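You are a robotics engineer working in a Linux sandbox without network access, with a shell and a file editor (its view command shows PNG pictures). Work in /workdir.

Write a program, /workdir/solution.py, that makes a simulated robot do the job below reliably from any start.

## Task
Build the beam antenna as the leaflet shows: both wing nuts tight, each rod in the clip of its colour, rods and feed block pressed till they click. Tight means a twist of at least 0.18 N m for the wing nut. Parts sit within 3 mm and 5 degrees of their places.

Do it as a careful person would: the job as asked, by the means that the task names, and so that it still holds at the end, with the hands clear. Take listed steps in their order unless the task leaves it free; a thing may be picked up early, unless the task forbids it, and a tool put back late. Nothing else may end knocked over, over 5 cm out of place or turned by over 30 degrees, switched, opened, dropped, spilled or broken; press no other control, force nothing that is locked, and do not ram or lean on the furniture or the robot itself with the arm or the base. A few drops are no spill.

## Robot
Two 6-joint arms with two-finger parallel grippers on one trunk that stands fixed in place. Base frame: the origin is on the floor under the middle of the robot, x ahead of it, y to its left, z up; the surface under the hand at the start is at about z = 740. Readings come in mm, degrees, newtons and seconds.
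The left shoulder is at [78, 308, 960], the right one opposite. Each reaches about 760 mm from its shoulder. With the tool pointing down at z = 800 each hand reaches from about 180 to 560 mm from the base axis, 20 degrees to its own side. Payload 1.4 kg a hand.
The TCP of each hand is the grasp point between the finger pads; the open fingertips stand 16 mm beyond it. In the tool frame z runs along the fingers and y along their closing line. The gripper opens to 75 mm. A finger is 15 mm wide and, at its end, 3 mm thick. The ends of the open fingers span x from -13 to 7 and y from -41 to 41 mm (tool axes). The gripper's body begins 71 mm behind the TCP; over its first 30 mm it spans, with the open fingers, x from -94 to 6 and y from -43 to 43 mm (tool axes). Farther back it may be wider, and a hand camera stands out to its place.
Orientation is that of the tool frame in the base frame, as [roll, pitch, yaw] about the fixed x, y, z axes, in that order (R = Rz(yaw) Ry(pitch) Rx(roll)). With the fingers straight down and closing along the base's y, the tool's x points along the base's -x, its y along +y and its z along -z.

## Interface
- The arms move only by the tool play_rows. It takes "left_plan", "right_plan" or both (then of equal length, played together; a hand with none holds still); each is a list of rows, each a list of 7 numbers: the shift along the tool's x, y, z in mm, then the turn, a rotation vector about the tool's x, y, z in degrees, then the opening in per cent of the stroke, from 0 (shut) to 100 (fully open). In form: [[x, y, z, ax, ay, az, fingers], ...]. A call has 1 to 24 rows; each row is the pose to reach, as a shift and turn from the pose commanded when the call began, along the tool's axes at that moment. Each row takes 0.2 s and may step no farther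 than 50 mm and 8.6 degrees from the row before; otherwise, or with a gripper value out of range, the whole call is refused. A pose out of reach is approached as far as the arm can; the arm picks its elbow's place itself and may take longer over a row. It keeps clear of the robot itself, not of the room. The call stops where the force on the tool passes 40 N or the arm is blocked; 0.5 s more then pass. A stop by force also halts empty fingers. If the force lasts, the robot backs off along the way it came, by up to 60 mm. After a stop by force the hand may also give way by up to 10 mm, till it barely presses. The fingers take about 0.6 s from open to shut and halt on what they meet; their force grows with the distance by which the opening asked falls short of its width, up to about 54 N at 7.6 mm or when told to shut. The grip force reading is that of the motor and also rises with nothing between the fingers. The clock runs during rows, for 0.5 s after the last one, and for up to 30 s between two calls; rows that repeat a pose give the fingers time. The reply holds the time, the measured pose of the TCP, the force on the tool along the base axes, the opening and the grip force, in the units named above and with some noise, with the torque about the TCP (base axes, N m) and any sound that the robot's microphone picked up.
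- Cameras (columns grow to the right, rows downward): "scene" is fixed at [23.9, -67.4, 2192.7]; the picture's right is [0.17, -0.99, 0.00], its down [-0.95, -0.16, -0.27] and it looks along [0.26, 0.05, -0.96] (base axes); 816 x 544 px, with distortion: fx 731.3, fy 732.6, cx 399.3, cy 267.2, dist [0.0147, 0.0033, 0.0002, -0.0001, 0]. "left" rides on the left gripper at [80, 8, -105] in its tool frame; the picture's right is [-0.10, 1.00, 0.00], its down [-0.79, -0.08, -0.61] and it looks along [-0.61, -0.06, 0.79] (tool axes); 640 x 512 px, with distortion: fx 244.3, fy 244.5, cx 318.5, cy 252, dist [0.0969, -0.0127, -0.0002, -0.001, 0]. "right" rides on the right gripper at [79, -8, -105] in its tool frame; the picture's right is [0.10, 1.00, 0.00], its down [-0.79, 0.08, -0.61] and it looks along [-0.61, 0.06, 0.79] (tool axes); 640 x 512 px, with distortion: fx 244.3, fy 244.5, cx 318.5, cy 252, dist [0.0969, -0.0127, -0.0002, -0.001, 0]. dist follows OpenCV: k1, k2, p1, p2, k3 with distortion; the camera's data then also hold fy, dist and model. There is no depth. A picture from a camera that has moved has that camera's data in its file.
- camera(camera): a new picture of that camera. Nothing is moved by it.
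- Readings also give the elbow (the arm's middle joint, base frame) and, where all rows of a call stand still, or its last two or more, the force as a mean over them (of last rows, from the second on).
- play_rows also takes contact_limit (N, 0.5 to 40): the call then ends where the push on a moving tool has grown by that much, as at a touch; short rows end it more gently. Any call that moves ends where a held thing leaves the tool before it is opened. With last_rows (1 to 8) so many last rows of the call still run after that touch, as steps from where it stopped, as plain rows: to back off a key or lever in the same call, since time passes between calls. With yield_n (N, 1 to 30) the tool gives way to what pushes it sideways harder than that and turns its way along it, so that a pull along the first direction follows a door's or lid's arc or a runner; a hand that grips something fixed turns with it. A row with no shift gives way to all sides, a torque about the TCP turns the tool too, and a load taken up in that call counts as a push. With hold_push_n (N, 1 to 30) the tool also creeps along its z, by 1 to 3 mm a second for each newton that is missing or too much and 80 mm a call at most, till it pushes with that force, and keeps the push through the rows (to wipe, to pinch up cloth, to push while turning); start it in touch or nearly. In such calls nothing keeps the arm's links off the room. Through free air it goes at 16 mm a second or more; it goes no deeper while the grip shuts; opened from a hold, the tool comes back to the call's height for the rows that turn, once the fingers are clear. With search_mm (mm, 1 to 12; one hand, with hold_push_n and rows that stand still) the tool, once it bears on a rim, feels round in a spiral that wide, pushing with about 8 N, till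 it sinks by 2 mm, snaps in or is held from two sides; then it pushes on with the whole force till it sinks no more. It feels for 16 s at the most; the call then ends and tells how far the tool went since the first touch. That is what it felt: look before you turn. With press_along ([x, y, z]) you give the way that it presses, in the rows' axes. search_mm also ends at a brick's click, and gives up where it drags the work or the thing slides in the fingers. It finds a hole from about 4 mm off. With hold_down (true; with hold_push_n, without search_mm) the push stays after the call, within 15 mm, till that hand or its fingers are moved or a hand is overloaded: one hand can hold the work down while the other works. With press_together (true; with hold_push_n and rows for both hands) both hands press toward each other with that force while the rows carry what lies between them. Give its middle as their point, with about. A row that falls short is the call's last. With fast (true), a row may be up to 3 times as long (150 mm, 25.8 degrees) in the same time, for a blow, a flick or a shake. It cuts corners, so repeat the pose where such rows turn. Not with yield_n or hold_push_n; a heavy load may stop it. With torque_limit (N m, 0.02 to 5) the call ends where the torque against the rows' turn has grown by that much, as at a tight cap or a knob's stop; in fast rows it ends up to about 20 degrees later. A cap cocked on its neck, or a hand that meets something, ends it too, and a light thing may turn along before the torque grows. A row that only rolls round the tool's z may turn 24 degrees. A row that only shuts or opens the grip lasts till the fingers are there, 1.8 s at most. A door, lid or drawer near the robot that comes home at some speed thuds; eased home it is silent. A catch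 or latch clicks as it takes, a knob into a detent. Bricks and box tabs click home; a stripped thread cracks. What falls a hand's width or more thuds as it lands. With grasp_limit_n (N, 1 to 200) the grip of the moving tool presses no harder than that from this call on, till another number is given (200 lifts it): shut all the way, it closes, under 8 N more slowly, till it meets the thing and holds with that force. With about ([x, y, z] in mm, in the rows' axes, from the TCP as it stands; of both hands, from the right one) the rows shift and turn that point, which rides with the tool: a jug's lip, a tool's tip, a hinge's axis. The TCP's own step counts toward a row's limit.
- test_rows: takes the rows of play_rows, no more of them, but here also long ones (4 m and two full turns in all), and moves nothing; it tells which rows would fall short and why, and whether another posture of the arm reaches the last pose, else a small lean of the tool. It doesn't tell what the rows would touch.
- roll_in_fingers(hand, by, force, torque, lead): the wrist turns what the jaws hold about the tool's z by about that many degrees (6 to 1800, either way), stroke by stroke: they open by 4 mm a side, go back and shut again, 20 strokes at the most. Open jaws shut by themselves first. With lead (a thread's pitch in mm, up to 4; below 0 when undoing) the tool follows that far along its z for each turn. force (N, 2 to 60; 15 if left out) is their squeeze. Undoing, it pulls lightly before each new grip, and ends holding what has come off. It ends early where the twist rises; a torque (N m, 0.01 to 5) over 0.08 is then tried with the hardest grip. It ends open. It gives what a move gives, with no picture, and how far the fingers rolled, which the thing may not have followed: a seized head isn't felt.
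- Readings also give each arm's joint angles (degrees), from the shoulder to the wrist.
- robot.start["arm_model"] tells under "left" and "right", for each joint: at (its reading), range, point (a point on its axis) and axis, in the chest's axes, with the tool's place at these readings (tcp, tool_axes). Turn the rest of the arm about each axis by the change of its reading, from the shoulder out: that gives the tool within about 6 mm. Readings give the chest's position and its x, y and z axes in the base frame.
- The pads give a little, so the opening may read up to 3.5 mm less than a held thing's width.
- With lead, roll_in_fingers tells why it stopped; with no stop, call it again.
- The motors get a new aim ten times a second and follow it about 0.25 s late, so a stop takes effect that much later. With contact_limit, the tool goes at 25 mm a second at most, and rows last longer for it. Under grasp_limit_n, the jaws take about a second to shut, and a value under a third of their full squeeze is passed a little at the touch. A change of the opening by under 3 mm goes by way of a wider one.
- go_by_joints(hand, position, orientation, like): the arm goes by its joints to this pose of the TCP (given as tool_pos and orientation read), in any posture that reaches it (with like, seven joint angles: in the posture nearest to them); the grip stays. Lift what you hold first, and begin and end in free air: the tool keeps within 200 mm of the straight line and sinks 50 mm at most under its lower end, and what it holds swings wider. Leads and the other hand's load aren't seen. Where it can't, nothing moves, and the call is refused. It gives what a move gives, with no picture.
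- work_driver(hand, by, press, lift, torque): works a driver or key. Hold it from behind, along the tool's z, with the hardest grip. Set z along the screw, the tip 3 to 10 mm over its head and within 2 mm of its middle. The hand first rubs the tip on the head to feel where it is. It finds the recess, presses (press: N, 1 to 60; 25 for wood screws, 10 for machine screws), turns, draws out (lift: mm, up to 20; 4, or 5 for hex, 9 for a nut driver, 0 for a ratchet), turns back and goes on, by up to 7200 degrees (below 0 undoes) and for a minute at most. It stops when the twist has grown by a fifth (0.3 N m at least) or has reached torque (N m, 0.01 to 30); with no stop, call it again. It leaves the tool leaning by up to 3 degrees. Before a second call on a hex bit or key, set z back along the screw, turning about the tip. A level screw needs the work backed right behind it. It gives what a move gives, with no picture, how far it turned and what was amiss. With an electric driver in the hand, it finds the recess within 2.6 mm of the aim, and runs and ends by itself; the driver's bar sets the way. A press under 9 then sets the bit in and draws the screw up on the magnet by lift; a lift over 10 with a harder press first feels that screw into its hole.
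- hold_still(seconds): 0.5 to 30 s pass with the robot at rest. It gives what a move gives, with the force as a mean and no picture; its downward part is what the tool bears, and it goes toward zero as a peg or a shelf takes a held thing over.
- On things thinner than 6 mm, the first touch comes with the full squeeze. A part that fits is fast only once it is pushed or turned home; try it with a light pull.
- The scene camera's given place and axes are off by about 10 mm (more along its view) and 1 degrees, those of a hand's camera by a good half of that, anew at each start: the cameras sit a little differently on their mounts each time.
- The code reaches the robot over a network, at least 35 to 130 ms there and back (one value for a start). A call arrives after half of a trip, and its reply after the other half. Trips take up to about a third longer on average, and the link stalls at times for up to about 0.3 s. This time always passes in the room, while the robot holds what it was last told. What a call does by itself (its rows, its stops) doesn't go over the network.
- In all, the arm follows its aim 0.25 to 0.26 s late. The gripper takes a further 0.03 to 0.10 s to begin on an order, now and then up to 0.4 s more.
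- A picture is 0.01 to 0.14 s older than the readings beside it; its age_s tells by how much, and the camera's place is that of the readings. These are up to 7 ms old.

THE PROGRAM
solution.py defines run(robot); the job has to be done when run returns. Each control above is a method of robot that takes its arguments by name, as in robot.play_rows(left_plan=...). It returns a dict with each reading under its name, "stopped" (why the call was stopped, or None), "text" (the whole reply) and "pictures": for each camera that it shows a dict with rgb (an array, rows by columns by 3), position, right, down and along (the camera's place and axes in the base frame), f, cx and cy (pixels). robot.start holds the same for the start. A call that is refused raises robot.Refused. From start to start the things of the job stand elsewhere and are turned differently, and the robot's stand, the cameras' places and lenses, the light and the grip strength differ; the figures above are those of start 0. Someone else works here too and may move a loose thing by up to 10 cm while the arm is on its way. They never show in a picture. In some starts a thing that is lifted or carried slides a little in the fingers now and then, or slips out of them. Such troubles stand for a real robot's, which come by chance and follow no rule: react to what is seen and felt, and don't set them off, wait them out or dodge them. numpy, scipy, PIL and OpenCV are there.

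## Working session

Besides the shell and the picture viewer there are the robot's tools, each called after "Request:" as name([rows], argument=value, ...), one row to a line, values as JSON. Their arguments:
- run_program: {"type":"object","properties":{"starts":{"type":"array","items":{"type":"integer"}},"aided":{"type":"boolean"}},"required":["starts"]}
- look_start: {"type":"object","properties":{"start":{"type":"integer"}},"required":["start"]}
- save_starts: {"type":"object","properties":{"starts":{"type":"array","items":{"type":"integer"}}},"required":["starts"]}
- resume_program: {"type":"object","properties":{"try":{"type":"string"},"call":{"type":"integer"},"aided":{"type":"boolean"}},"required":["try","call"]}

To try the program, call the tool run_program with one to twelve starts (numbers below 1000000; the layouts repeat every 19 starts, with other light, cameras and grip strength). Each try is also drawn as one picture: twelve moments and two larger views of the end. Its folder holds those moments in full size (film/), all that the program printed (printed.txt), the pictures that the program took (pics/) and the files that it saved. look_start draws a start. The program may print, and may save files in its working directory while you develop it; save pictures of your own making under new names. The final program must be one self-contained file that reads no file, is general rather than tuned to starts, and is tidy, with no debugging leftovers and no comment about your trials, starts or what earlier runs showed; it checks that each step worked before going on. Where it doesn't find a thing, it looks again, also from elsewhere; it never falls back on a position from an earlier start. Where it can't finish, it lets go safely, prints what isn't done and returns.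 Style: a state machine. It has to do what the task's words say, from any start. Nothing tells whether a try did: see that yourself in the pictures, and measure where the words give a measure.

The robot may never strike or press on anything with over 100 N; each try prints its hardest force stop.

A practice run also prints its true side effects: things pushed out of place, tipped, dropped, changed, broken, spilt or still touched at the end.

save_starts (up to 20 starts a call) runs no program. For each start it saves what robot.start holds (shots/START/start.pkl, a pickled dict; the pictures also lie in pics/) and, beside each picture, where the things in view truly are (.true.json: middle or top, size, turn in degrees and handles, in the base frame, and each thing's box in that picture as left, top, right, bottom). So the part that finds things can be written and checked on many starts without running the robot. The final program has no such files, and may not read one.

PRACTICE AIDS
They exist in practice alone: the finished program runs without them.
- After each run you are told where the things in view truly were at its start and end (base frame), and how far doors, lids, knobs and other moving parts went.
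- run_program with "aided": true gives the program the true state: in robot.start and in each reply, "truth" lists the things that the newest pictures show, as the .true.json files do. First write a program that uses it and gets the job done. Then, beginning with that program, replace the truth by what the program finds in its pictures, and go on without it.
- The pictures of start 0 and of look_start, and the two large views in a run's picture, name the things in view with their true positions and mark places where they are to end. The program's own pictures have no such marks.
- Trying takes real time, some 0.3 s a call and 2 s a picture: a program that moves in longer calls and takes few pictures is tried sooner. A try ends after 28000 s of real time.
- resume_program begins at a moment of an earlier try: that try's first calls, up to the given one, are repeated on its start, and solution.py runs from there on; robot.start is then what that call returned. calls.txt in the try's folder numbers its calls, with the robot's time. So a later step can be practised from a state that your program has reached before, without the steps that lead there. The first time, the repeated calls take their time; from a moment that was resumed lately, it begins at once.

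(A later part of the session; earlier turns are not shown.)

```bash
cd /workdir && cat src/i_job.py
```

```text
# ---------------------------------------------------------------------------- the job

RIMS = {"rod": 8.6, "feed": 7.2, "bracket": STUD_TOP - BOOM_TOP}
FEELING = (0, 0, 0, 0.6, 0.8, 1, 1.2, 1.4, 1.6, 1.8, 2, 2.2)
PITCH, AMPLE_TWIST = 1.05, 0.42


class State(enum.Enum):
    LOCATE = "find the board"
    SURVEY = "look over the bench"
    SEEK = "look for a missing part"
    CHOOSE = "choose the next move"
    PICK = "pick a part up"
    CARRY = "carry it"
    PUT_DOWN = "put it down for a better grip"
    INSERT = "set it in its place"
    PRESS = "press it home"
    START_NUT = "start a nut on its stud"
    TIGHTEN = "turn the nut by one stroke"
    INSPECT = "check the finished antenna"
    RECOVER = "get clear after a mishap"
    FINISH = "let go and draw back"
    DONE = "done"


def at_rest(name, pose):
    """A seen pose made exact if the part plainly stands or lies flat, and the doubt about it."""
    kind = kind_of(name)
    core = carry(pose, CORES[kind])
    for down in (-Z, X, -X) if kind in ("rod", "feed") else (-Z,):
        down = pose[:3, :3] @ down
        level = turn(angle(down, -Z) * unit(cross(down, -Z)), core) @ pose
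        if angle(down, -Z) < (3 if kind == "rod" else 6) and abs(laid(kind, level)[2, 3] - level[2, 3]) < 1.6:
            return laid(kind, level), spread(1.2, 1.2, 0.2, 0.6, 0.6, 2)
    return pose, spread(1.2, 1.2, 0.8, 2.5, 2.5, 2)


def gap(A, B):
    """How far two poses are apart, a degree counting like a millimetre."""
    off = difference(A, B)
    return norm(off[:3]) + norm(off[3:])


def aligned(held, grasp, share):
    """A part's pose in the tool frame once the closing fingers have centred it, and turned it by this share."""
    line, point = held[:3, :3] @ grasp[:3, 1], carry(held @ grasp, (0, 0, 12))
    return shift(0, -point[1], 0) @ turn(share * angle(line, Y) * unit(cross(line, Y)), point) @ held


def turning(pose, degrees, axis):
    """The poses of a hand that turns a nut clockwise by each of these angles."""
    return np.array([shift(0, 0, -PITCH * a / 360) @ turn(-a * Z, axis) @ pose for a in degrees])


def stroke_length(arm, tool, axis, opening, obstacles):
    """How far the hand can turn a nut from this pose."""
    angles = np.arange(0, 216, 5)
    tools = turning(tool, angles, axis)
    joints = arm.solve(tools)
    free = (arm.chain.room(joints) > 4) & (arm.room(shift(0, 0, RISE) @ tools) > 1)
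    free[1:] &= abs(np.diff(joints, axis=0)).max(1) < 30
    count = np.argmin(np.r_[free, False])
    if count:
        free[:count:2] = obstacles.clearance(tools[:count:2], hand_balls(round(opening))) > 1
    return 5 * (np.argmin(np.r_[free, False]) - 1)


class Builder:
    """The state machine. Each state is a method that does one step, checks it, and names the next state."""

    def __init__(self, robot):
        self.robot, self.bench = robot, Bench()
        self.arms = [Arm(robot, side, self.bench) for side in ("left", "right")]
        self.grasps = {kind: Grasps(kind, self.arms) for kind in RESTS}
        self.arm, self.name = self.arms[0], None
        self.route = self.plan = self.goal = self.origin = self.grip_doubt = self.threading = None
        self.doubts, self.hints, self.views, self.avoided = {}, {}, [], []
        self.aside, self.taps = np.zeros(6), 0
        self.counts, self.shunned = collections.Counter(), collections.defaultdict(list)
        self.problem, self.inspected = None, False

    def run(self, state=State.LOCATE):
        while state is not State.DONE:
            note("STATE", state, self)
            try:
                state = getattr(self, state.name.lower())()
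            except (Trouble, self.robot.Refused) as trouble:
                note("TROUBLE", trouble)
                self.problem = f"{trouble} (step: {state.value})"
                if state is State.PICK:
                    self.shunned[self.name].append(self.plan)
                elif self.arm.load and self.goal is not None:
                    self.avoided.append(self.goal)
                state = State.RECOVER if self.again("trouble", 30) else State.DONE if state is State.FINISH else State.FINISH
        if self.todo:
            print(f"Not done: {', '.join(self.todo)}. Last problem: {self.problem}.")
        else:
            print("The antenna is built.")

    # ------------------------------------------------------------------ helpers

    @property
    def todo(self):
        return [name for name in ORDER if name not in self.bench.mounted]

    def again(self, what, most):
        """Counts one more try at something, and tells whether that is still within bounds."""
        self.counts[what] += 1
        return self.counts[what] <= most

    def use(self, arm):
        for other in self.arms:
            if other is not arm:
                self.arm = other
                other.park()
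        self.arm = arm

    def give_up(self, problem):
        self.problem = problem
        return State.FINISH

    def lose(self, name, near):
        """Forgets where a part is, but for the point near which it was last."""
        note("LOST", name, near)
        self.bench.loose.pop(name, None)
        self.hints[name], self.threading = np.array([*near[:2], MAT]), None
        return State.SEEK

    def scan(self, target, height, swing=0, second=False):
        """Takes a picture of a point with the nearer hand, or with the other one if it can."""
        arms = sorted(self.arms, key=lambda arm: norm(arm.base - target) - 60 * (arm is self.arm), reverse=second)
        for arm in arms:
            if (joints := arm.viewpoint(target, height, swing)) is not None and norm(arm.base - target) < 700 + 300 * (not second):
                self.use(arm)
                arm.transit(joints, 10)
                self.views = self.views[-17:] + [arm.look()]
                return self.views[-1]
        return None

    def recognise_parts(self, area, least=None):
        """Enters the missing parts that the latest pictures show. Gives the spots that deserve a closer look."""
        missing = [name for name in self.todo if name not in self.bench.loose]
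        found, doubtful = find_parts(self.views, missing, self.bench, area)
        for name, seen in found.items():
            note("seen", name, seen.score, seen.margin, carry(seen.pose, shape_of(name).middle), angle(seen.pose[:3, 2], Z))
            if seen.sure or least and seen.score > least:
                self.bench.loose[name], self.doubts[name] = at_rest(name, seen.pose)
            else:
                self.hints[name] = seen.pose[:3, 3]
        return doubtful

    def follow(self, name, view, play=(0.5, 0.5, 0.1, 0.3, 0.3, 1)):
        """Finds a loose part anew near its known pose. Tells whether it is still there."""
        shape, pose, others = shape_of(name), self.bench.loose[name], self.bench.things(name)
        doubt = self.doubts[name] + spread(*play)
        near, found, remaining = refine(shape, pose, view, doubt, others)
        moved, score = search(shape, pose, view, 4 * doubt + spread(4, 4, 0.3, 1, 1, 6), others, 1 if found > 0.7 else 6)
        note("follow", name, found, score, difference(near, pose), difference(moved, pose))
        if score > found + 0.08:
            near, found, remaining = refine(shape, moved, view, doubt + spread(2, 2, 0, 0, 0, 2), others)
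        if found > 0.45:
            self.bench.loose[name], self.doubts[name] = near, remaining
        return found > 0.45

    def exposure(self, tool):
        """How much of the part at hand the camera would see with the tool at this pose."""
        eye, name = (tool @ self.arm.calibration.mount)[:3, 3], self.name
        return exposure(shape_of(name), self.bench.loose[name], eye, self.bench.things(name))

    def lookout(self, tool):
        """The lowest pose over this one from which the camera has a good view of the part at hand."""
        heights = np.array([0, 25, 50, 80])
        poses = np.array([shift(0, 0, height) @ tool for height in heights])
        merits = np.minimum([self.exposure(pose) for pose in poses], 0.8) - heights / 400
        return poses[np.argmax(merits * (self.arm.room(poses) > 0))]

    def watch_load(self, view):
        """Measures how the part sits in the fingers. Gives how far it has slid, or raises Trouble if it is gone."""
        arm, shape, held = self.arm, shape_of(self.name), self.arm.load[1]
        view = arm.close_up(view)
        kept, found, _ = refine(shape, held, view, self.grip_doubt)
        slid, score = search(shape, held, view, spread(4, 0.4, 4, 0.7, 8, 0.7), starts=2 if found > 0.7 else 8)
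        if score < 0.5:
            slid, score = max((slid, score), search(shape, held, view, spread(9, 1, 9, 4, 30, 4), starts=40), key=lambda r: r[1])
        note("load", found, score, arm.opening, difference(kept, held), difference(slid, held))
        if max(found, score) < 0.3 and arm.opening < max(1.5, self.plan.width - 4):
            arm.load = None
            raise Trouble(f"the {self.name} slipped out of the fingers")
        if score > max(found + 0.07 + 0.01 * gap(slid @ shift(shape.middle), held @ shift(shape.middle)), 0.45):
            kept, _, self.grip_doubt = refine(shape, slid, view, spread(2, 0.3, 2, 0.5, 4, 0.5))
        arm.load = self.name, kept
        return gap(kept @ shift(shape.middle), held @ shift(shape.middle))

    def over_seat(self, height, aside):
        """The tool's pose that puts the held part at this height over its seat, and this far aside."""
        return shift(0, 0, height) @ nudge(self.bench.boom @ self.goal, aside) @ inverse(self.arm.load[1])

    def miss(self):
        """How far a new picture shows the held part to be from its seat."""
        self.arm.look(learn=False)
        return difference(self.arm.pose @ self.arm.load[1], self.bench.boom @ self.goal)

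    def lower(self, rim, depth):
        """Lowers the held part toward its seat. Gives how far off it ends, or None if it needs carrying anew.

        Each time the aim allows for how far the part has missed so far; later aims also feel round the place.
        """
        arm, self.taps = self.arm, self.taps + 1
        if self.taps > 12:
            self.avoided += [self.goal] * 4
            self.shunned[self.name].append(self.plan)
            return None
        feel = np.array([np.cos(2.4 * self.taps), np.sin(2.4 * self.taps), 0, 0, 0, 0]) * FEELING[self.taps - 1]
        if self.taps == 1 and self.watch_load(arm.look()) > 6:
            return None
        arm.slide(self.over_seat(rim + 8, self.aside + feel), 0.2, rest=2)
        if self.watch_load(arm.look()) > 6:
            return None
        arm.slide(self.over_seat(depth, self.aside + feel), 0.07, via=[self.over_seat(rim + 3, self.aside + feel)])
        off = self.miss()
        note("tap", self.taps, self.aside[[0, 1, 5]], feel[:2], off, arm.force, arm.clicked)
        self.aside = np.clip(self.aside - 0.55 * (off - feel) * [1, 1, 0, 0, 0, 1], -4, 4)
        return off

    def offset(self, name, seat, view):
        """How far a picture shows a part to be from a pose in the boom's frame. None if it is not there."""
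        shape, pose = shape_of(name), self.bench.boom @ seat
        others = [(shape_of(key), self.bench.boom @ place) for key, place in self.bench.mounted.items() if key != name]
        seen, found = search(shape, pose, view, spread(0.7, 0.7, 3, 2, 2, 2), [(BOOM, self.bench.boom), *others], 4)
        note("offset", name, found, difference(seen, pose))
        return difference(seen, pose) if found > 0.45 else None

    # ------------------------------------------------------------------ states

    def locate(self):
        start, views = self.robot.start, []
        for camera, picture in start["pictures"].items():
            views.append(View(picture))
            if camera != "scene":
                hide_hand(views[-1], read_pose(start, camera), start[camera + "_grip_width"], 14)
        stand = find_stand(views)
        for arm in self.arms:
            arm.calibration = Calibration(arm.chain, stand, arm.mount)
            arm.study_fingers([start["pictures"][arm.side]], arm.opening)
            arm.look(start["pictures"][arm.side])
        for arm in sorted(self.arms, key=lambda arm: -arm.sign * start[arm.side + "_tool_pos"][1]):
            arm.jump(arm.parking)
        return State.SURVEY

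    def survey(self):
        """Looks over the whole bench with both hands, which also teaches each where it truly is."""
        middle, swing = np.mean([arm.base[1] for arm in self.arms]), (0, 40, -40)[self.counts["survey"] % 3]
        if not self.again("survey", 5):
            return self.give_up("a part could not be found")
        self.views = []
        for arm in self.arms:
            self.use(arm)
            rows = [y for y in (400, 240, 80, -80, -240, -400) if (y - middle) * arm.sign > 0][::arm.sign]
            for x, opening, row in ((-150, 45, rows), (70, 10, rows[::-1])):
                pictures = []
                for y in row:
                    if (joints := arm.viewpoint(np.array([x, y, MAT]), 885, swing)) is not None:
                        arm.transit(joints, opening)
                        pictures.append(arm.picture())
                        if y == row[-1] and self.counts["survey"] == 1:
                            arm.study_fingers(pictures, arm.opening)
                        self.views.append(arm.look(pictures[-1]))
        if not all(arm.calibration.sights for arm in self.arms):
            self.problem = "the work board could not be found"
            return State.SURVEY
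        doubtful = self.recognise_parts(AREA)
        for name in self.todo:
            if name not in self.bench.loose and name not in self.hints and doubtful:
                self.hints[name] = doubtful.pop(0)
        return State.SEEK

    def seek(self):
        """Looks closely where a missing part may be, then round that place, then everywhere."""
        missing = [name for name in self.todo if name not in self.bench.loose]
        hinted = [name for name in missing if name in self.hints]
        if not hinted:
            needed = missing and (missing[0] == self.todo[0] or self.counts["survey"] < 2)
            return State.SURVEY if needed else State.CHOOSE
        name, near = hinted[0], self.hints[hinted[0]]
        if not self.again(("seek", name), 12):
            return self.give_up(f"the {name} could not be found")
        area = np.clip([near[:2] - 150, near[:2] + 150], *AREA)
        for height, least, looks in (
                (865, None, [(0, 0, 0, False), (0, 0, 55, False)]),
                (865, None, [(-70, 70, 0, False), (70, 70, -30, False), (70, -70, 0, False), (-70, -70, 30, False)]),
                (835, 0.5, [(0, 0, -55, False), (0, 0, 20, False), (0, 0, 0, True)])):
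            for x, y, swing, second in looks:
                target = (near if x else self.hints[name]) + [x, y, 0]
                self.scan(np.array([*np.clip(target[:2], *AREA), MAT]), height, swing, second)
< truncated lines 297-383 >
...amera sees that part."""
        self.arm.back_off()
        if gap(lookout := self.lookout(self.arm.pose), self.arm.pose) > 1:
            self.arm.slide(lookout, rest=2)

    def measure_grip(self, view):
        """Finds how the part sits in the fingers that have just closed on it. Tells whether they hold it."""
        arm, plan, shape = self.arm, self.plan, shape_of(self.name)
        skew = angle(plan.before[:3, 1], plan.after[:3, 1])
        hide_hand(view, view.tool, arm.opening, 1)
        doubt = self.doubts[self.name] + spread(0.3, 0.5, 0.3, 1.5, 1, 1.5, axes=view.tool)
        doubt += spread(1, 0.5, 1, 4, 5, 4, axes=view.tool) * (skew / 15) ** 2
        starts = [view.tool @ aligned(inverse(view.tool) @ self.origin, plan.after, share)
                  for share in ((1, 0.7, 0.35, 0) if skew > 4 else (1,))]
        others = self.bench.things(self.name)
        pose, found, remaining = max((refine(shape, start, view, doubt, others) for start in starts), key=lambda r: r[1])
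        moved, score = search(shape, pose, view, spread(3, 1, 3, 5, 10, 5, axes=view.tool), others, 1 if found > 0.65 else 12)
        note("grip", arm.opening, found, score, difference(pose, self.origin), difference(moved, pose))
        if score > found + 0.1:
            pose, found, remaining = refine(shape, moved, view, 4 * doubt, others)
        if self.exposure(view.tool) < 0.5:
            pose, remaining = starts[0], 4 * doubt
        elif found < 0.4:
            return False
        if not max(1, plan.width - 4) < arm.opening < plan.width + 1.5 + skew / 2:
            return False
        axes = np.kron(np.eye(2), view.tool[:3, :3])
        arm.load, self.grip_doubt = (self.name, inverse(view.tool) @ pose), axes.T @ remaining @ axes
        return True

    def carry(self):
        arm, name = self.arm, self.name
        self.watch_load(arm.look())
        held = arm.load[1]
        where = self.route.destination(arm, held, 0.4 + 0.6 * self.counts["put down", name], self.avoided)
        if where is None or not self.again("carry", 10):
            self.shunned[name].append(self.plan)
            where = self.origin, False
        goal, mounting = where
        self.goal, self.taps = inverse(self.bench.boom) @ goal if mounting else goal, 0
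        self.aside = np.r_[0.8 * unit((goal[:3, 3] - arm.base)[:2]), 0, 0, 0, 0]
        arm.transit(arm.solve(shift(0, 0, RISE + 4) @ goal @ inverse(held))[0])
        return State.PUT_DOWN if not mounting else State.START_NUT if kind_of(name) == "nut" else State.INSERT

    def put_down(self):
        arm, name = self.arm, self.name
        if self.watch_load(arm.look()) > 6:
            return State.CARRY
        held = arm.load[1]
        tool = self.goal @ inverse(held)
        arm.slide(shift(0, 0, 6) @ tool, 0.25, rest=0)
        arm.slide(shift(0, 0, -1.5) @ tool, 0.1)
        note("put", difference(arm.pose, tool), arm.force)
        pose = arm.pose @ held
        arm.let_go(min(STROKE, max(arm.opening, 3) + SPARE_OPENING))
        self.counts["early" if self.route.early else "put down", name] += 1
        ways = [way for _, _, way in other_ways(kind_of(name), pose)]
        self.bench.loose[name] = min(ways, key=lambda way: norm(rotvec(way @ inverse(pose))))
        self.doubts[name] = spread(2, 2, 0.2, 0.6, 0.6, 3)
        self.draw_back()
        return State.CHOOSE if self.follow(name, arm.look()) else self.lose(name, pose[:3, 3])

    def insert(self):
        arm, name, kind = self.arm, self.name, kind_of(self.name)
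        if not self.again(("insert", name), 50):
            return self.give_up(f"the {name} would not go into its place")
        rim, arm.clicked = RIMS[kind], False
        if (off := self.lower(rim, 0.5)) is None:
            return State.CARRY
        if off[2] > rim - 2.2 and norm(off[:2]) < 1.5 and kind != "bracket":
            arm.press(arm.pose, 6, arm.load[1][:3, 3])
            off = self.miss()
            note("pushed", off, arm.force, arm.clicked)
        return State.PRESS if arm.clicked or off[2] < (3 if kind == "bracket" else rim - 2.2) else State.INSERT

    def press(self):
        arm, name, kind = self.arm, self.name, kind_of(self.name)
        point, off = arm.load[1][:3, 3], difference(arm.pose @ arm.load[1], self.bench.boom @ self.goal)
        tool = self.over_seat(0, off.clip(-1, 1) * [1, 1, 0, 0, 0, 0])
        for force in (3,) if kind == "bracket" else (5, 9, 13, 17, 22):
            clicked = arm.clicked
            arm.press(tool, force, point)
            note("press", force, difference(arm.pose @ shift(point), tool @ shift(point)), arm.force, arm.clicked)
            if clicked or arm.clicked and force > 8:
                break
        arm.press(tool, 0, point)
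        if kind != "bracket" and not arm.clicked:
            off = self.offset(name, self.goal, arm.look(learn=False))
            if off is not None and off[2] > 3.5:
                return State.INSERT
        arm.let_go(arm.opening + SPARE_OPENING)
        self.bench.mount(name, self.goal)
        arm.back_off()
        off = self.offset(name, self.goal, arm.look())
        if off is not None and abs(off[2]) < 2 and (arm.clicked or kind == "bracket" or abs(off[2]) < 0.8):
            return State.CHOOSE
        if off is None and arm.clicked:
            return State.CHOOSE
        return self.unseat(name, self.goal, off)

    def unseat(self, name, seat, off):
        """Notes that a part is this far off its seat, or, with None, that it is gone from there."""
        self.bench.mount(name, None)
        if off is None:
            return self.lose(name, seat[:3, 3])
        self.bench.loose[name], self.doubts[name] = nudge(self.bench.boom @ seat, off), spread(1, 1, 1, 2, 2, 2)
        return State.CHOOSE

    def start_nut(self):
        arm, name = self.arm, self.name
        if not self.again(("insert", name), 50):
            return self.give_up(f"the {name} would not start on its stud")
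        if (off := self.lower(0, -3.5)) is None:
            return State.CARRY
        if norm(off[:2]) > 1.3 + FEELING[self.taps - 1] / 2 + 0.3 * self.counts["false start", name]:
            return State.START_NUT
        seat = self.bench.boom @ self.goal
        tool, axis = seat @ inverse(arm.load[1]), seat[:3, 3]
        run = max(20, stroke_length(arm, tool, axis, arm.opening + SPARE_OPENING, self.route.now))
        self.twist(shift(0, 0, -3) @ tool, axis, run)
        tool = turning(tool, [run], axis)[0]
        note("started", run, difference(arm.pose, tool), arm.force, arm.torque)
        if not self.holds_fast(tool):
            self.counts["false start", name] += 1
            arm.slide(shift(0, 0, RISE) @ tool, 0.2, rest=2)
            return State.CARRY
        self.bench.loose[name], self.threading = turning(seat, [run], axis)[0], name
        arm.let_go(arm.opening + SPARE_OPENING)
        return State.TIGHTEN

    def holds_fast(self, tool):
        """Tries with a light pull, up and to both sides, whether the held nut has caught the thread."""
        arm, places = self.arm, []
        arm.slide(shift(0, 0, 4) @ tool, 0.1, rest=0)
        for side in (7, -7):
            arm.slide(shift(side, 0, 4) @ tool, 0.15, rest=0)
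            places.append((arm.pose @ arm.load[1])[0, 3])
            note("tug", difference(arm.pose, tool), arm.force)
        if places[0] - places[1] > 8:
            return False
        arm.slide(shift(0, 0, -1) @ tool, 0.1, via=[shift(0, 0, 4) @ tool])
        return True

    def twist(self, tool, axis, run):
        """Turns the held nut clockwise. Tells whether the twist rose before the end of the stroke."""
        path = self.arm.solve(turning(tool, np.r_[2, np.linspace(6, run - 3, run // 8 + 1), run], axis))
        try:
            self.arm.play(path + self.arm.lead(path), torque_limit=0.25)
        except Trouble:
            return True
        return False

    def wring(self, axis):
        """Turns the held nut on in small steps. Tells whether the twist became ample."""
        arm = self.arm
        for tool in turning(arm.pose, range(6, 55, 6), axis):
            joints = arm.solve(tool)
            if arm.chain.room(joints)[0] < -1:
                break
            arm.play([joints[0] + arm.lead(joints)[0]] * 3)
            twist = arm.torque[2] + cross(arm.pose[:3, 3] - axis, arm.force)[2] / 1000
            note("wring", twist, difference(arm.pose, tool), arm.force)
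            if twist > AMPLE_TWIST:
                return True
        return False

    def best_stroke(self, nut):
        """The arm, grasp, and length of the next stroke."""
        grasps, obstacles, best = self.grasps["nut"], self.bench.obstacles(self.name), (0, None, None, 0)
        costs = grasps.reach(nut[None])[:, 0]
        costs += grasps.crowding(nut, np.isfinite(costs).any(0) & (abs(grasps.angles) <= 50), obstacles, (RISE,))
        for a, k in np.argwhere(costs < 3.5):
            arm = self.arms[a]
            run = stroke_length(arm, nut @ grasps.poses[k], nut[:3, 3], grasps.widths[k] + SPARE_OPENING, obstacles)
            score = run * (1 if arm is self.arm else 0.7) * (1 - tilts(grasps.poses[k]) / 200) / (1 + 0.15 * costs[a, k])
            best = max(best, (score, arm, k, run), key=lambda option: option[0])
        return best[1:]

    def tighten(self):
        name, bench, grasps = self.name, self.bench, self.grasps["nut"]
        if not self.again(("stroke", name), 70):
            return self.give_up(f"the {name} would not get tight")
        arm, k, run = self.best_stroke(bench.loose[name])
        if arm is None:
            return self.give_up(f"no hand can turn the {name}")
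        if norm((self.arm.pose - bench.loose[name])[:3, 3]) < 35:
            self.arm.rise(RISE - 4, 0.5)
        self.use(arm)
        grasp, opening = grasps.poses[k], grasps.widths[k] + SPARE_OPENING
        arm.transit(arm.solve(shift(0, 0, RISE - 4) @ bench.loose[name] @ grasp)[0], opening)
        if not self.follow_nut(arm.look()):
            expected = bench.loose[name]
            if not self.find_nut():
                return self.lose(name, expected[:3, 3])
            if gap(bench.loose[name], expected) > 12:
                return State.TIGHTEN
            self.use(arm)
            arm.transit(arm.solve(shift(0, 0, RISE - 4) @ bench.loose[name] @ grasp)[0], opening)
            arm.look()
        nut = bench.loose[name]
        tool, axis = nut @ grasp, nut[:3, 3]
        arm.slide(tool, 0.3, rest=0)
        off = arm.settle(tool, 1.3, 2, (0, 0, 12))
        arm.grip(0)
        note("stroke", arm.side, run, grasps.angles[k], arm.opening, off)
        tight = False
        if abs(arm.opening + 1 - grasps.widths[k]) < 3.5:
            before = arm.pose
            tight = self.twist(shift(0, 0, -0.7) @ tool, axis, run) and self.wring(axis)
            turned = (heading(before[:3, 1]) - heading(arm.pose[:3, 1]) + 30) % 360 - 30
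            note("turned", turned, tight, arm.reply["stopped"], arm.force, arm.torque)
            bench.loose[name] = turning(nut, [turned], axis)[0]
        arm.let_go(opening)
        if not tight:
            return State.TIGHTEN
        arm.rise()
        if not self.follow_nut(arm.look()) and not self.find_nut():
            return self.lose(name, axis)
        seat = inverse(bench.boom) @ bench.loose[name]
        if seat[2, 3] > NUT_SEAT + 2.2:
            self.problem = f"the {name} jams above its seat"
            return State.TIGHTEN if self.again(("jam", name), 2) else State.FINISH
        bench.mount(name, seat)
        self.threading = None
        return State.CHOOSE

    def follow_nut(self, view):
        """Finds how high the nut sits on its stud and how it is turned. Tells whether it is there."""
        name, bench = self.name, self.bench
        nut = bench.loose[name]
        nut = shift(*carry(bench.boom, seats(name)[0][:3, 3])[:2], nut[2, 3]) @ turn(heading(nut[:3, 0]) * Z)
        shape, others = SHAPES["nut"], bench.things(name)
        seen, found = search(shape, nut, view, spread(0.4, 0.4, 0.4, 0.3, 0.3, 6), others)
        note("nut", found, seen[2, 3], difference(seen, nut))
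        if found < 0.55:
            other, score = search(shape, nut, view, spread(0.4, 0.4, 1.5, 0.3, 0.3, 50), others, 16)
            note("nut?", score, other[2, 3], difference(other, nut))
            seen, found = (other, score) if score > found + 0.06 else (seen, found)
        if found > 0.44:
            bench.loose[name] = shift(*nut[:2, 3], seen[2, 3]) @ turn(heading(seen[:3, 0]) * Z)
        return found > 0.44

    def find_nut(self):
        """Looks for the nut on its stud from several sides."""
        for swing in (0, 50, -50):
            if (view := self.scan(self.bench.loose[self.name][:3, 3], 860, swing)) and self.follow_nut(view):
                return True
        return False

    def inspect(self):
        """Looks at every part once more, from other sides if need be. One that is off its seat is taken up again."""
        bench, view = self.bench, None
        for name, seat in sorted(bench.mounted.items(), key=lambda item: item[1][1, 3]):
            offsets = []
            for swing in (None, 0, 50, -50):
                view = view if swing is None else self.scan(seat[:3, 3], 880, swing)
                if view and norm((view.tool - seat)[:2, 3]) < 130 and (off := self.offset(name, seat, view)) is not None:
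                    offsets.append(off)
                    if norm(off[:3]) < 2 and norm(off[3:]) < 4.5:
                        break
            else:
                off = np.median(offsets, axis=0) if offsets else None
                if off is None or kind_of(name) in ("rod", "feed") and off[2] > 1.5:
                    self.problem = f"the {name} is not in its place"
                    return self.unseat(name, seat, off)
        self.inspected = True
        return State.FINISH

    def recover(self):
        arm, name = self.arm, self.name
        if arm.load and arm.opening < self.plan.width - 4:
            arm.load = None
        if arm.load:
            arm.lift_out()
            return State.CARRY
        near = arm.pose[:3, 3]
        if arm.pose[2, 3] < 850:
            arm.grip(min(STROKE, max(arm.asked, arm.opening + SPARE_OPENING * (arm.asked < 1))))
            arm.back_off()
        if self.threading:
            return State.TIGHTEN
        if name in self.todo and name not in self.bench.loose and name not in self.hints:
            return self.lose(name, near)
        return State.CHOOSE if self.counts["survey"] else State.SURVEY

    def finish(self):
        if self.arm.load and self.again("put back", 1):
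            arm, tool = self.arm, self.origin @ inverse(self.arm.load[1])
            arm.approach(shift(0, 0, 8) @ tool)
            arm.slide(tool, 0.1)
            arm.let_go(arm.opening + SPARE_OPENING)
            arm.back_off()
        for arm in self.arms:
            arm.park()
        return State.DONE


def run(robot):
    Builder(robot).run()
```

```bash
cd /workdir && sed -n 294,386p src/i_job.py
```

```text
            for x, y, swing, second in looks:
                target = (near if x else self.hints[name]) + [x, y, 0]
                self.scan(np.array([*np.clip(target[:2], *AREA), MAT]), height, swing, second)
            self.recognise_parts(area, least)
            if name in self.bench.loose:
                break
        self.hints = {key: spot for key, spot in self.hints.items() if key != name and key not in self.bench.loose}
        return State.SEEK

    def choose(self):
        """Plans the next pick: the next part, or one that would get out of reach or is in the way."""
        bench, todo = self.bench, self.todo
        self.views = []
        if not todo:
            return State.FINISH if self.inspected else State.INSPECT
        if todo[0] not in bench.loose:
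            return State.SEEK
        for k, name in enumerate(todo[1:], 1):
            if name in bench.loose and self.endangered(name, todo[0]) and self.counts["early", name] < 2:
                if self.take_on(Route(self.grasps[kind_of(name)], bench, name, todo[:k])):
                    return State.PICK
        if self.take_on(Route(self.grasps[kind_of(todo[0])], bench, todo[0])):
            return State.PICK
        ends = bench.loose[todo[0]], bench.boom @ seats(todo[0])[0]
        for name in sorted(bench.loose, key=lambda name: norm((bench.loose[name] - ends[0])[:3, 3]))[1:]:
            pose = bench.loose.pop(name)
            helps = Route(self.grasps[kind_of(todo[0])], bench, todo[0]).pick().cost < np.inf
            bench.loose[name] = pose
            if helps and self.take_on(Route(self.grasps[kind_of(name)], bench, name, todo[:todo.index(name)], pose)):
                return State.PICK
        if self.again(("stuck", todo[0]), 2):
            return self.lose(todo[0], ends[0][:3, 3])
        return self.give_up(f"the {todo[0]} lies where no hand can get at it")

    def endangered(self, name, first):
        """Whether a part is hard to get at, or will be once another one is on the boom."""
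        bench, grasps, pose = self.bench, self.grasps[kind_of(name)], self.bench.loose[name]
        if bench.mounted and norm((pose - bench.boom @ seats(first)[0])[:2, 3]) > 280:
            return False
        later = bench.obstacles(name, upcoming(bench, [first]))
        cost = np.inf if covered(name, pose, later, SKY) else grasps.gripping(pose, later).min()
        return cost > 2 or cost > 0.8 and cost > grasps.gripping(pose, bench.obstacles(name)).min() + 0.8

    def take_on(self, route):
        self.route, self.name, self.plan = route, route.name, route.pick(self.shunned[route.name])
        note("plan", self.name, self.plan.cost, self.plan.arm and self.plan.arm.side, self.plan.width, self.plan.opening, route.early, self.plan.arm and tilts(self.bench.loose[self.name] @ self.plan.before))
        return self.plan.cost < np.inf

    def pick(self):
        arm, plan, name, bench = self.plan.arm, self.plan, self.name, self.bench
        if not self.again(("pick", name), 20):
            return self.give_up(f"the {name} could not be brought to its place")
        self.use(arm)
        planned = bench.loose[name]
        ready = planned @ plan.before @ shift(0, 0, -BACK_OFF)
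        lookout = self.lookout(ready)
        arm.approach(lookout, plan.opening)
        if not self.follow(name, arm.look()):
            self.shunned[name].append(plan)
            return self.lose(name, planned[:3, 3])
        self.origin, goal = bench.loose[name], bench.loose[name] @ plan.before
        off = difference(goal, planned @ plan.before)
        if norm(off[:3]) > 4 or norm(off[3:]) > 8:
            return State.CHOOSE
        if gap(lookout, ready) > 1:
            arm.slide(ready, rest=2)
            arm.look()
        arm.slide(goal @ shift(0, 0, -12), 0.3, rest=0)
        arm.settle(goal @ shift(0, 0, -12), 1.5, 1, height=3)
        arm.slide(goal, 0.2, rest=0)
        off = arm.settle(goal, 1.0, 3, (0, 0, 12), 1.2)
        note("at grasp", off, arm.force)
        if norm(off[:3]) < 4:
            arm.grip(0, 4)
            if self.measure_grip(arm.look(learn=False)):
                del bench.loose[name]
                self.goal, self.avoided, self.counts["carry"] = None, [], 0
                seat = min(seats(name), key=lambda seat: gap(bench.boom @ seat, self.origin))
                if kind_of(name) != "nut" and gap(bench.boom @ seat, self.origin) < 18 and self.again(("repress", name), 2):
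                    self.goal, self.taps, self.aside, arm.clicked = seat, 0, np.zeros(6), False
                    return State.PRESS
                arm.lift_out()
                return State.CARRY
        self.shunned[name].append(plan)
        arm.let_go(plan.opening)
        self.draw_back()
        return State.CHOOSE if self.follow(name, arm.look(), (2, 2, 0.5, 3, 3, 6)) else self.lose(name, planned[:3, 3])

    def draw_back(self):
        """Takes the open hand off a loose part, to where its camera sees that part."""
        self.arm.back_off()
        if gap(lookout := self.lookout(self.arm.pose), self.arm.pose) > 1:
            self.arm.slide(lookout, rest=2)
```

```bash
cd /workdir && cat src/g_arm.py
```

```text
# ---------------------------------------------------------------------------- one arm

BACK_OFF, RISE, SKY = 32.0, 26.0, 90.0


class Trouble(Exception):
    """A step did not work as planned."""


def read_pose(reply, side):
    T = shift(reply[side + "_tool_pos"])
    T[:3, :3] = Rotation.from_euler("xyz", reply[side + "_orientation"], degrees=True).as_matrix()
    return T


def row_lengths(poses):
    """The steps between these poses, as shares of the longest step that a row may take."""
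    steps = differences(poses[1:], poses[:-1])
    return np.maximum(np.linalg.norm(steps[:, :3], axis=1) / 50, np.linalg.norm(steps[:, 3:], axis=1) / 8.6)


class Arm:
    """Moves one hand to true poses on the bench, allowing for the soft joints and their friction."""

    STIFFNESS = np.radians([80, 80, 80, 10, 10, 10])
    FRICTION = np.array([[-0.24, -0.85, -0.55, -0.35, -0.3, -0.3], [0.26, 0.85, 0.4, 0.35, 0.3, 0.33]])
    TUCKED = np.array([0, 5, 95, 76, 90, 0.0])

    def __init__(self, robot, side, bench):
        self.robot, self.side, self.bench, self.sign = robot, side, bench, 1 if side == "left" else -1
        self.chain = Chain(robot.start["arm_model"][side], np.array(robot.start["chest position"]))
        self.mount = inverse(read_pose(robot.start, side)) @ View(robot.start["pictures"][side]).pose
        self.calibration = Calibration(self.chain, np.eye(4), self.mount)
        self.correction, self.load, self.clicked = np.eye(4), None, False
        self.parking = self.TUCKED + [40 * self.sign * self.chain.axes[0, 2], 0, 0, 0, 0, 0]
        self.take(robot.start)
        self.aim, self.asked, self.aim_known = self.joints, STROKE, False

    def take(self, reply):
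        self.reply = reply
        self.joints = self.chain.solve(read_pose(reply, self.side)[None])[0]
        self.opening = float(reply[self.side + "_grip_width"])
        self.force = np.array(reply[self.side + "_wrist_force"], float)
        self.torque = np.array(reply[self.side + "_torque"], float)
        self.clicked |= any(sound in str(reply.get("heard")) for sound in ("snap", "click"))

    @property
    def slack(self):
        return self.aim - self.joints

    @property
    def pose(self):
        return self.correction @ self.calibration.tools(self.joints, self.slack)[0]

    @property
    def base(self):
        return carry(self.calibration.stand, self.chain.points[0])

    def solve(self, poses, slack=0.0):
        return self.calibration.joints(inverse(self.correction) @ np.reshape(poses, (-1, 4, 4)), slack)

    def poses(self, joints):
        return self.correction @ self.calibration.tools(joints)

    def room(self, poses):
        return self.chain.room(self.solve(poses))

    def strain(self, tools):
        """A cost for rows of tool poses, and the ways to and from them, that grows as the joints near their limits."""
        back, room = inverse(self.calibration.stand), np.full(len(tools), np.inf)
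        for moved in (tools, tools @ shift(0, 0, -BACK_OFF), shift(0, 0, RISE) @ tools):
            if (near := room > 0).any():
                joints = self.chain.solve(back @ moved[near]) - self.calibration.usual_errors
                room[near] = np.minimum(room[near], self.chain.room(joints) + (0 if moved is tools else 2))
        return np.where(room > 0, (np.maximum(0, 16 - room) / 14) ** 2 + 0.4 * np.maximum(0, 4 - room), np.inf)

    def balls(self, opening=None):
        """The balls that cover the hand and its load."""
        hand = hand_balls(round(self.opening if opening is None else max(opening, self.opening)))
        return hand if self.load is None else np.vstack([hand, part_balls(*self.load)])

    def effort(self, joints, force, point=(0, 0, 0), torque=(0, 0, 0)):
        """How far the aim must lead these joints to put this force at a point of the tool, and this torque."""
        tool, axes, points = self.chain.forward(joints)
        back = self.calibration.stand[:3, :3].T
        lever = (tool[:, :3, :3] @ np.array(point, float) + tool[:, :3, 3])[:, None] - points
        moment = cross(lever, (np.array(force, float) @ back.T).reshape(-1, 1, 3)) / 1000 + back @ np.array(torque)
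        return (axes * moment).sum(2) / self.STIFFNESS

    def jump(self, joints):
        """Goes to a posture in free air by an absolute order, after which the aim is known exactly."""
        tool = self.chain.forward(joints)[0][0]
        like = np.zeros(7)
        like[self.chain.used] = joints
        self.take(self.robot.go_by_joints(
            hand=self.side, position=tool[:3, 3].tolist(), like=like.tolist(),
            orientation=Rotation.from_matrix(tool[:3, :3]).as_euler("xyz", degrees=True).tolist()))
        self.aim, self.aim_known = np.array(joints, float), not self.reply["stopped"]

    def play(self, aims, opening=None, **options):
        """Plays rows through these aims of the joints, with more rows where the steps are too long.

        The fingers open at once, but close only when the arm has arrived.
        """
        aims = np.vstack([self.aim, aims])
        while (lengths := row_lengths(self.chain.forward(aims)[0])).max() > 0.97:
            long = np.flatnonzero(lengths > 0.97)
            aims = np.insert(aims, long + 1, (aims[long] + aims[long + 1]) / 2, axis=0)
        opening = self.asked if opening is None else opening
        aims, openings = aims[1:], np.where((aims[:-1] == aims[-1]).all(1), opening, max(opening, self.asked))
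        while len(aims):
            tools = self.chain.forward(np.vstack([self.aim, aims[:24]]))[0]
            steps = differences(inverse(tools[0]) @ tools[1:], np.eye(4)[None])
            steps = steps[:np.argmax(np.r_[np.linalg.norm(steps[:, 3:], axis=1), 999] > 168)]
            rows = np.c_[steps, 100 * openings[:len(steps)] / STROKE].round(4).tolist()
            self.asked = openings[len(rows) - 1]
            self.take(self.robot.play_rows(**{self.side + "_plan": rows}, **options))
            if self.reply["stopped"] or "out of reach" in self.reply["text"]:
                self.aim, self.aim_known = self.joints, False
                raise Trouble(f"the {self.side} arm stopped: {self.reply['stopped'] or 'out of reach'}")
            self.aim, aims, openings = aims[len(rows) - 1], aims[len(rows):], openings[len(rows):]

    def grip(self, opening, rows=3):
        self.play([self.aim] * rows, opening)

    def lead(self, path):
        """How far the aim must lead each posture of a path for the joints to overcome their friction."""
        lead, anchor, leads = self.slack.clip(*self.FRICTION), self.joints, []
        for joints in path:
            moved = abs(joints - anchor) > 0.03
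            lead = np.where(moved, np.where(joints > anchor, self.FRICTION[1], self.FRICTION[0]), lead)
            anchor = np.where(moved, joints, anchor)
            leads.append(lead)
        return np.array(leads)

    def travel(self, path, pace=0.8, opening=None, rest=1):
        """Follows a path of postures from the present one, easing in and out; pace 1 is the top speed."""
        path = np.vstack([self.joints, path])
        gone = np.r_[0, np.cumsum(row_lengths(self.chain.forward(path)[0]) + 1e-6)]
        ramp = 1 + 2.5 * min(1, pace + 0.2)
        count = int(np.ceil(gone[-1] / pace + ramp))
        k = np.arange(count) + 0.5
        speed = np.minimum(1, np.minimum(k / ramp, ((count - k) / (ramp + 0.5)) ** 1.5))
        steps = np.column_stack([np.interp(np.cumsum(speed) / speed.sum() * gone[-1], gone, q) for q in path.T])
        aims = steps + self.lead(steps)
        self.play(np.vstack([aims, *[aims[-1]] * rest]), opening)

    def transit(self, goal, opening=None, rises=2):
        """Goes to a posture through free air, on as low a way as clears everything."""
        if not self.aim_known:
            self.jump(self.joints)
        self.correction = np.eye(4)
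        obstacles, balls, share = self.bench.obstacles(), self.balls(opening), np.linspace(0, 1, 49)[:, None]
        best = None
        for tuck, lift in ((0, 0), (0, 4), (0.15, 3), (0, 9), (0.3, 6), (0.1, 14), (0.5, 9), (0.8, 9), (1, 15)):
            wait = min(0.25, 0.012 * lift + 0.2 * tuck)
            path = self.joints + (goal - self.joints) * ease((share - wait) / (1 - 2 * wait))
            rise = ease(np.minimum(share, 1 - share) / 0.35)
            path += rise * (tuck * (self.TUCKED - path) * [0, 1, 1, 1, 1, 0] - [0, lift, 0, 0, 0, 0])
            poses = self.poses(path)
            gaps, gone = obstacles.clearance(poses, balls), np.r_[0, np.cumsum(row_lengths(poses))]
            wanted = np.minimum(14, np.minimum(gaps[0] + 12 * gone, gaps[-1] + 12 * (gone[-1] - gone)) - 1)
            lack = (wanted - gaps).max()
            if best is None or lack < best[0]:
                best = lack, path, (gaps - np.minimum(4 if rises else 1, wanted)).min()
            if lack <= 0:
                break
        if best[2] > -1:
            self.travel(best[1][1:], 0.85, opening, 2)
        elif rises:
            self.lift_out()
            self.transit(goal, opening, rises - 1)
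        else:
            raise Trouble(f"the {self.side} arm has no free way")

    def approach(self, goal, opening=None):
        """Goes to a pose near the work, from above unless the hand is already there."""
        off, above = difference(goal, self.pose), shift(0, 0, RISE) @ goal
        if norm(off[:3]) > 15 or norm(off[3:]) > 12 or not self.aim_known:
            self.transit(self.solve(above if self.room(above)[0] > 0 else goal)[0], opening)
        self.slide(goal, 0.35, opening, 2)

    def rise(self, height=RISE, pace=0.35):
        self.slide(shift(0, 0, height) @ self.pose, pace, rest=2)

    def lift_out(self):
        """Lifts the hand and its load, first drawing them sideways from under anything that lies above."""
        obstacles, balls, pose = self.bench.obstacles(), self.balls(), self.pose

        def cost(way):
            out_of_reach = max(0, -self.room([shift(corner) @ pose for corner in way]).min())
            return obstacles.shortfall(pose, balls, [*way, way[-1] + SKY * Z]) + out_of_reach + norm(way[-1][:2]) / 60

        ways = [[RISE * Z]]
        if obstacles.shortfall(pose, balls, [SKY * Z]) > 0.5:
            for height, length, yaw in itertools.product((5, 12), (15, 30, 50, 80), range(0, 360, 30)):
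                aside = carry(turn(yaw * Z), length * X)
                ways.append([height * Z, height * Z + aside, RISE * Z + aside])
        *via, goal = (shift(corner) @ pose for corner in min(ways, key=cost))
        note("lift out", len(ways), goal[:3, 3] - pose[:3, 3])
        self.slide(goal, 0.2 if via else 0.35, rest=2, via=via)

    def let_go(self, opening):
        self.load = None
        self.grip(opening)

    def back_off(self):
        self.slide(self.pose @ shift(0, 0, -BACK_OFF), 0.3, rest=2)

    def press(self, tool, force, point):
        """Presses straight down with a point of the tool, which meets firm ground when the tool has this pose."""
        joints = self.solve(tool)
        aim = joints[0] + self.effort(joints, -force * Z, point)[0]
        aim += 0.5 * self.lead(self.solve(shift(0, 0, -3) @ tool))[0] * (force > 0)
        self.play([self.aim + share * (aim - self.aim) for share in (0.35, 0.7, 1)])

    def park(self):
        if abs(self.joints - self.parking).max() > 4:
            self.transit(self.parking)

    def viewpoint(self, target, height, swing=0):
        """A posture with the hand at this height from which the camera looks as steeply as it can at the target."""
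        azimuth, mount = heading(target - self.base), self.calibration.mount
        sight, poses, slants = unit(mount[:3, 2] - 0.38 * mount[:3, 1]), [], []
        for lean, back, side in itertools.product(range(0, 41, 8), (6, 0), (0, -25, 25)):
            T = turn(azimuth * Z) @ turn(-lean * Y) @ turn((swing + side) * Z) @ turn(back * Y) @ DOWN
            ray, eye = T[:3, :3] @ sight, T[:3, :3] @ mount[:3, 3]
            distance = (height + eye[2] - target[2]) / max(-ray[2], 0.2)
            poses.append(shift(target - distance * ray - eye) @ T)
            slants.append(distance + abs(side))
        poses = np.array(poses)
        good = (self.room(poses) > 6) & (self.bench.obstacles().clearance(poses, self.balls(STROKE)) > 10)
        return self.solve(poses[np.argmin(np.where(good, slants, np.inf))])[0] if good.any() else None

    def line(self, start, goal):
        """The postures along a straight line between two poses."""
        count = int(3 * row_lengths(np.array([start, goal]))[0]) + 1
        return self.solve([blend(start, goal, (k + 1) / count) for k in range(count)])

    def slide(self, goal, pace=0.3, opening=None, rest=1, via=()):
        path = np.vstack([self.line(*ends) for ends in zip((self.pose, *via), (*via, goal))])
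        if self.chain.room(path).min() < -6:
            raise Trouble(f"the {self.side} arm cannot reach there")
        lead = self.lead(path)[-1]
        self.travel(path + self.solve(goal, lead) - path[-1], pace, opening, rest)

    def settle(self, goal, within=0.7, tries=4, point=(0, 0, 0), height=2.0):
        """Nudges the joints, each from the side on which it rests, till a point of the tool is at its goal."""
        for attempt in range(tries + 1):
            off = difference(goal @ shift(point), self.pose @ shift(point))
            if attempt == tries or (norm(off[:2]) < within and abs(off[2]) < height and norm(off[3:]) < 1.5):
                return off
            error, due = self.nudges(off, point, np.array([within, within, height, 1.5, 1.5, 1.5]))
            lead = np.where(due, self.FRICTION[(error > 0).astype(int), range(6)], self.slack)
            lead = np.where(due & (self.slack * error > 0), (lead + self.slack) / 2, lead)
            play = self.calibration.errors(self.joints, lead) - self.calibration.errors(self.joints, self.slack)
            aim = self.joints + error - play[0] + lead
            self.play([self.aim + share * (aim - self.aim) for share in (0.6, 0.9, 1)])

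    def nudges(self, off, point, tolerance):
        """The turns of as few joints as will do, for a small move of a point of the tool."""
        place = self.poses(self.joints + np.vstack([np.zeros(6), 0.1 * np.eye(6)])) @ shift(point)
        J = differences(place[1:], place[:1]).T / 0.1 / tolerance[:, None]
        best = None
        for due in itertools.product((False, True), repeat=6):
            used = J * due
            error = np.linalg.solve(used.T @ used + 0.05 * np.eye(6), used.T @ (off / tolerance))
            flips = np.array(due) * (0.1 + 0.15 * (self.slack * error < 0))
            cost = norm(J @ error - off / tolerance) ** 2 + flips.sum() + 0.05 * error @ error
            if best is None or cost < best[0]:
                best = cost, error, np.array(due)
        return best[1:]

    def picture(self):
        picture = self.robot.camera(camera=self.side)["pictures"][self.side]
        self.joints = self.chain.solve((View(picture).pose @ inverse(self.mount))[None])[0]
        return picture

    def study_fingers(self, pictures, opening):
        """Finds how the camera sits on the hand from pictures of the empty fingers."""
        views = [View(picture) for picture in pictures]
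        for view in views:
            view.pose = self.calibration.mount
        shape, eye, doubt = hand_shape(round(opening, 1)), views[0].pose[:3, 3], Calibration.DOUBT[30:]
        starts = sorted(itertools.product((0, -5, 5, -10, 10), (0, -4, 4, -8, 8), (0, -7, 7, -14, 14)), key=norm)
        results = []
        for start in starts:
            results.append(fit(shape, shift(start), views, doubt, (6, 4, 2), prior=np.eye(4), most=120, pivot=eye))
            if len(results) > 6 and max(result[1] for result in results) > 0.78:
                break
        pose = max(results, key=lambda result: result[1])[0]
        pose, found, information = fit(shape, pose, views, doubt, (3, 2), prior=np.eye(4), pivot=eye)
        if found > 0.55:
            self.calibration.add_glance(inverse(pose) @ views[0].pose, information / len(views))
        return found

    def look(self, picture=None, learn=True):
        """Takes a picture and locates it on the bench, which also teaches the calibration and finds the boom."""
        view, calibration, bench = View(picture or self.picture()), self.calibration, self.bench
        view.pose, doubt = calibration.expect(self.joints, self.slack)
        if not learn:
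            doubt = doubt + spread(1.5, 1.5, 2, 0.3, 0.3, 0.3)
        expected, tool = view.pose, view.pose @ inverse(calibration.mount)
        hide_hand(view, tool, self.opening, 3 if calibration.glances else 14)
        others = [(shape_of(self.load[0]), tool @ self.load[1])] if self.load else []
        blur = 240 * np.sqrt(np.trace(doubt[:3, :3]) / 200 ** 2 + np.radians(1) ** 2 * np.trace(doubt[3:, 3:]))
        start = find_board(view, doubt) if blur > 9 else None
        pose, view.found, information, boom = bench.locate(view, doubt, (7, 4, 2), others, start)
        if view.found < 0.55:
            pose, view.found, information, boom = bench.locate(view, 9 * doubt, (14, 8, 4, 2), others, start)
        view.doubt = doubt
        if view.found > 0.52:
            view.pose, bench.boom = pose, boom
            view.doubt = np.linalg.inv(np.linalg.inv(doubt) + calibration.trust(information))
            if learn:
                calibration.add_sight(self.joints, self.slack, pose, information)
        self.correction = view.pose @ inverse(calibration.expect(self.joints, self.slack)[0])
        view.tool = view.pose @ inverse(calibration.mount)
        note("look", self.side, view.found, difference(pose, expected), "boom", carry(bench.boom, BOOM.middle) - BOOM.middle, view)
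        return view

    def close_up(self, view):
        """The same picture in the tool's frame, for a look at what the fingers hold."""
        view = copy.copy(view)
        view.pose, view.doubt = self.calibration.mount, Calibration.GRAIN
        hide_hand(view, np.eye(4), self.opening, 1)
        return view
```

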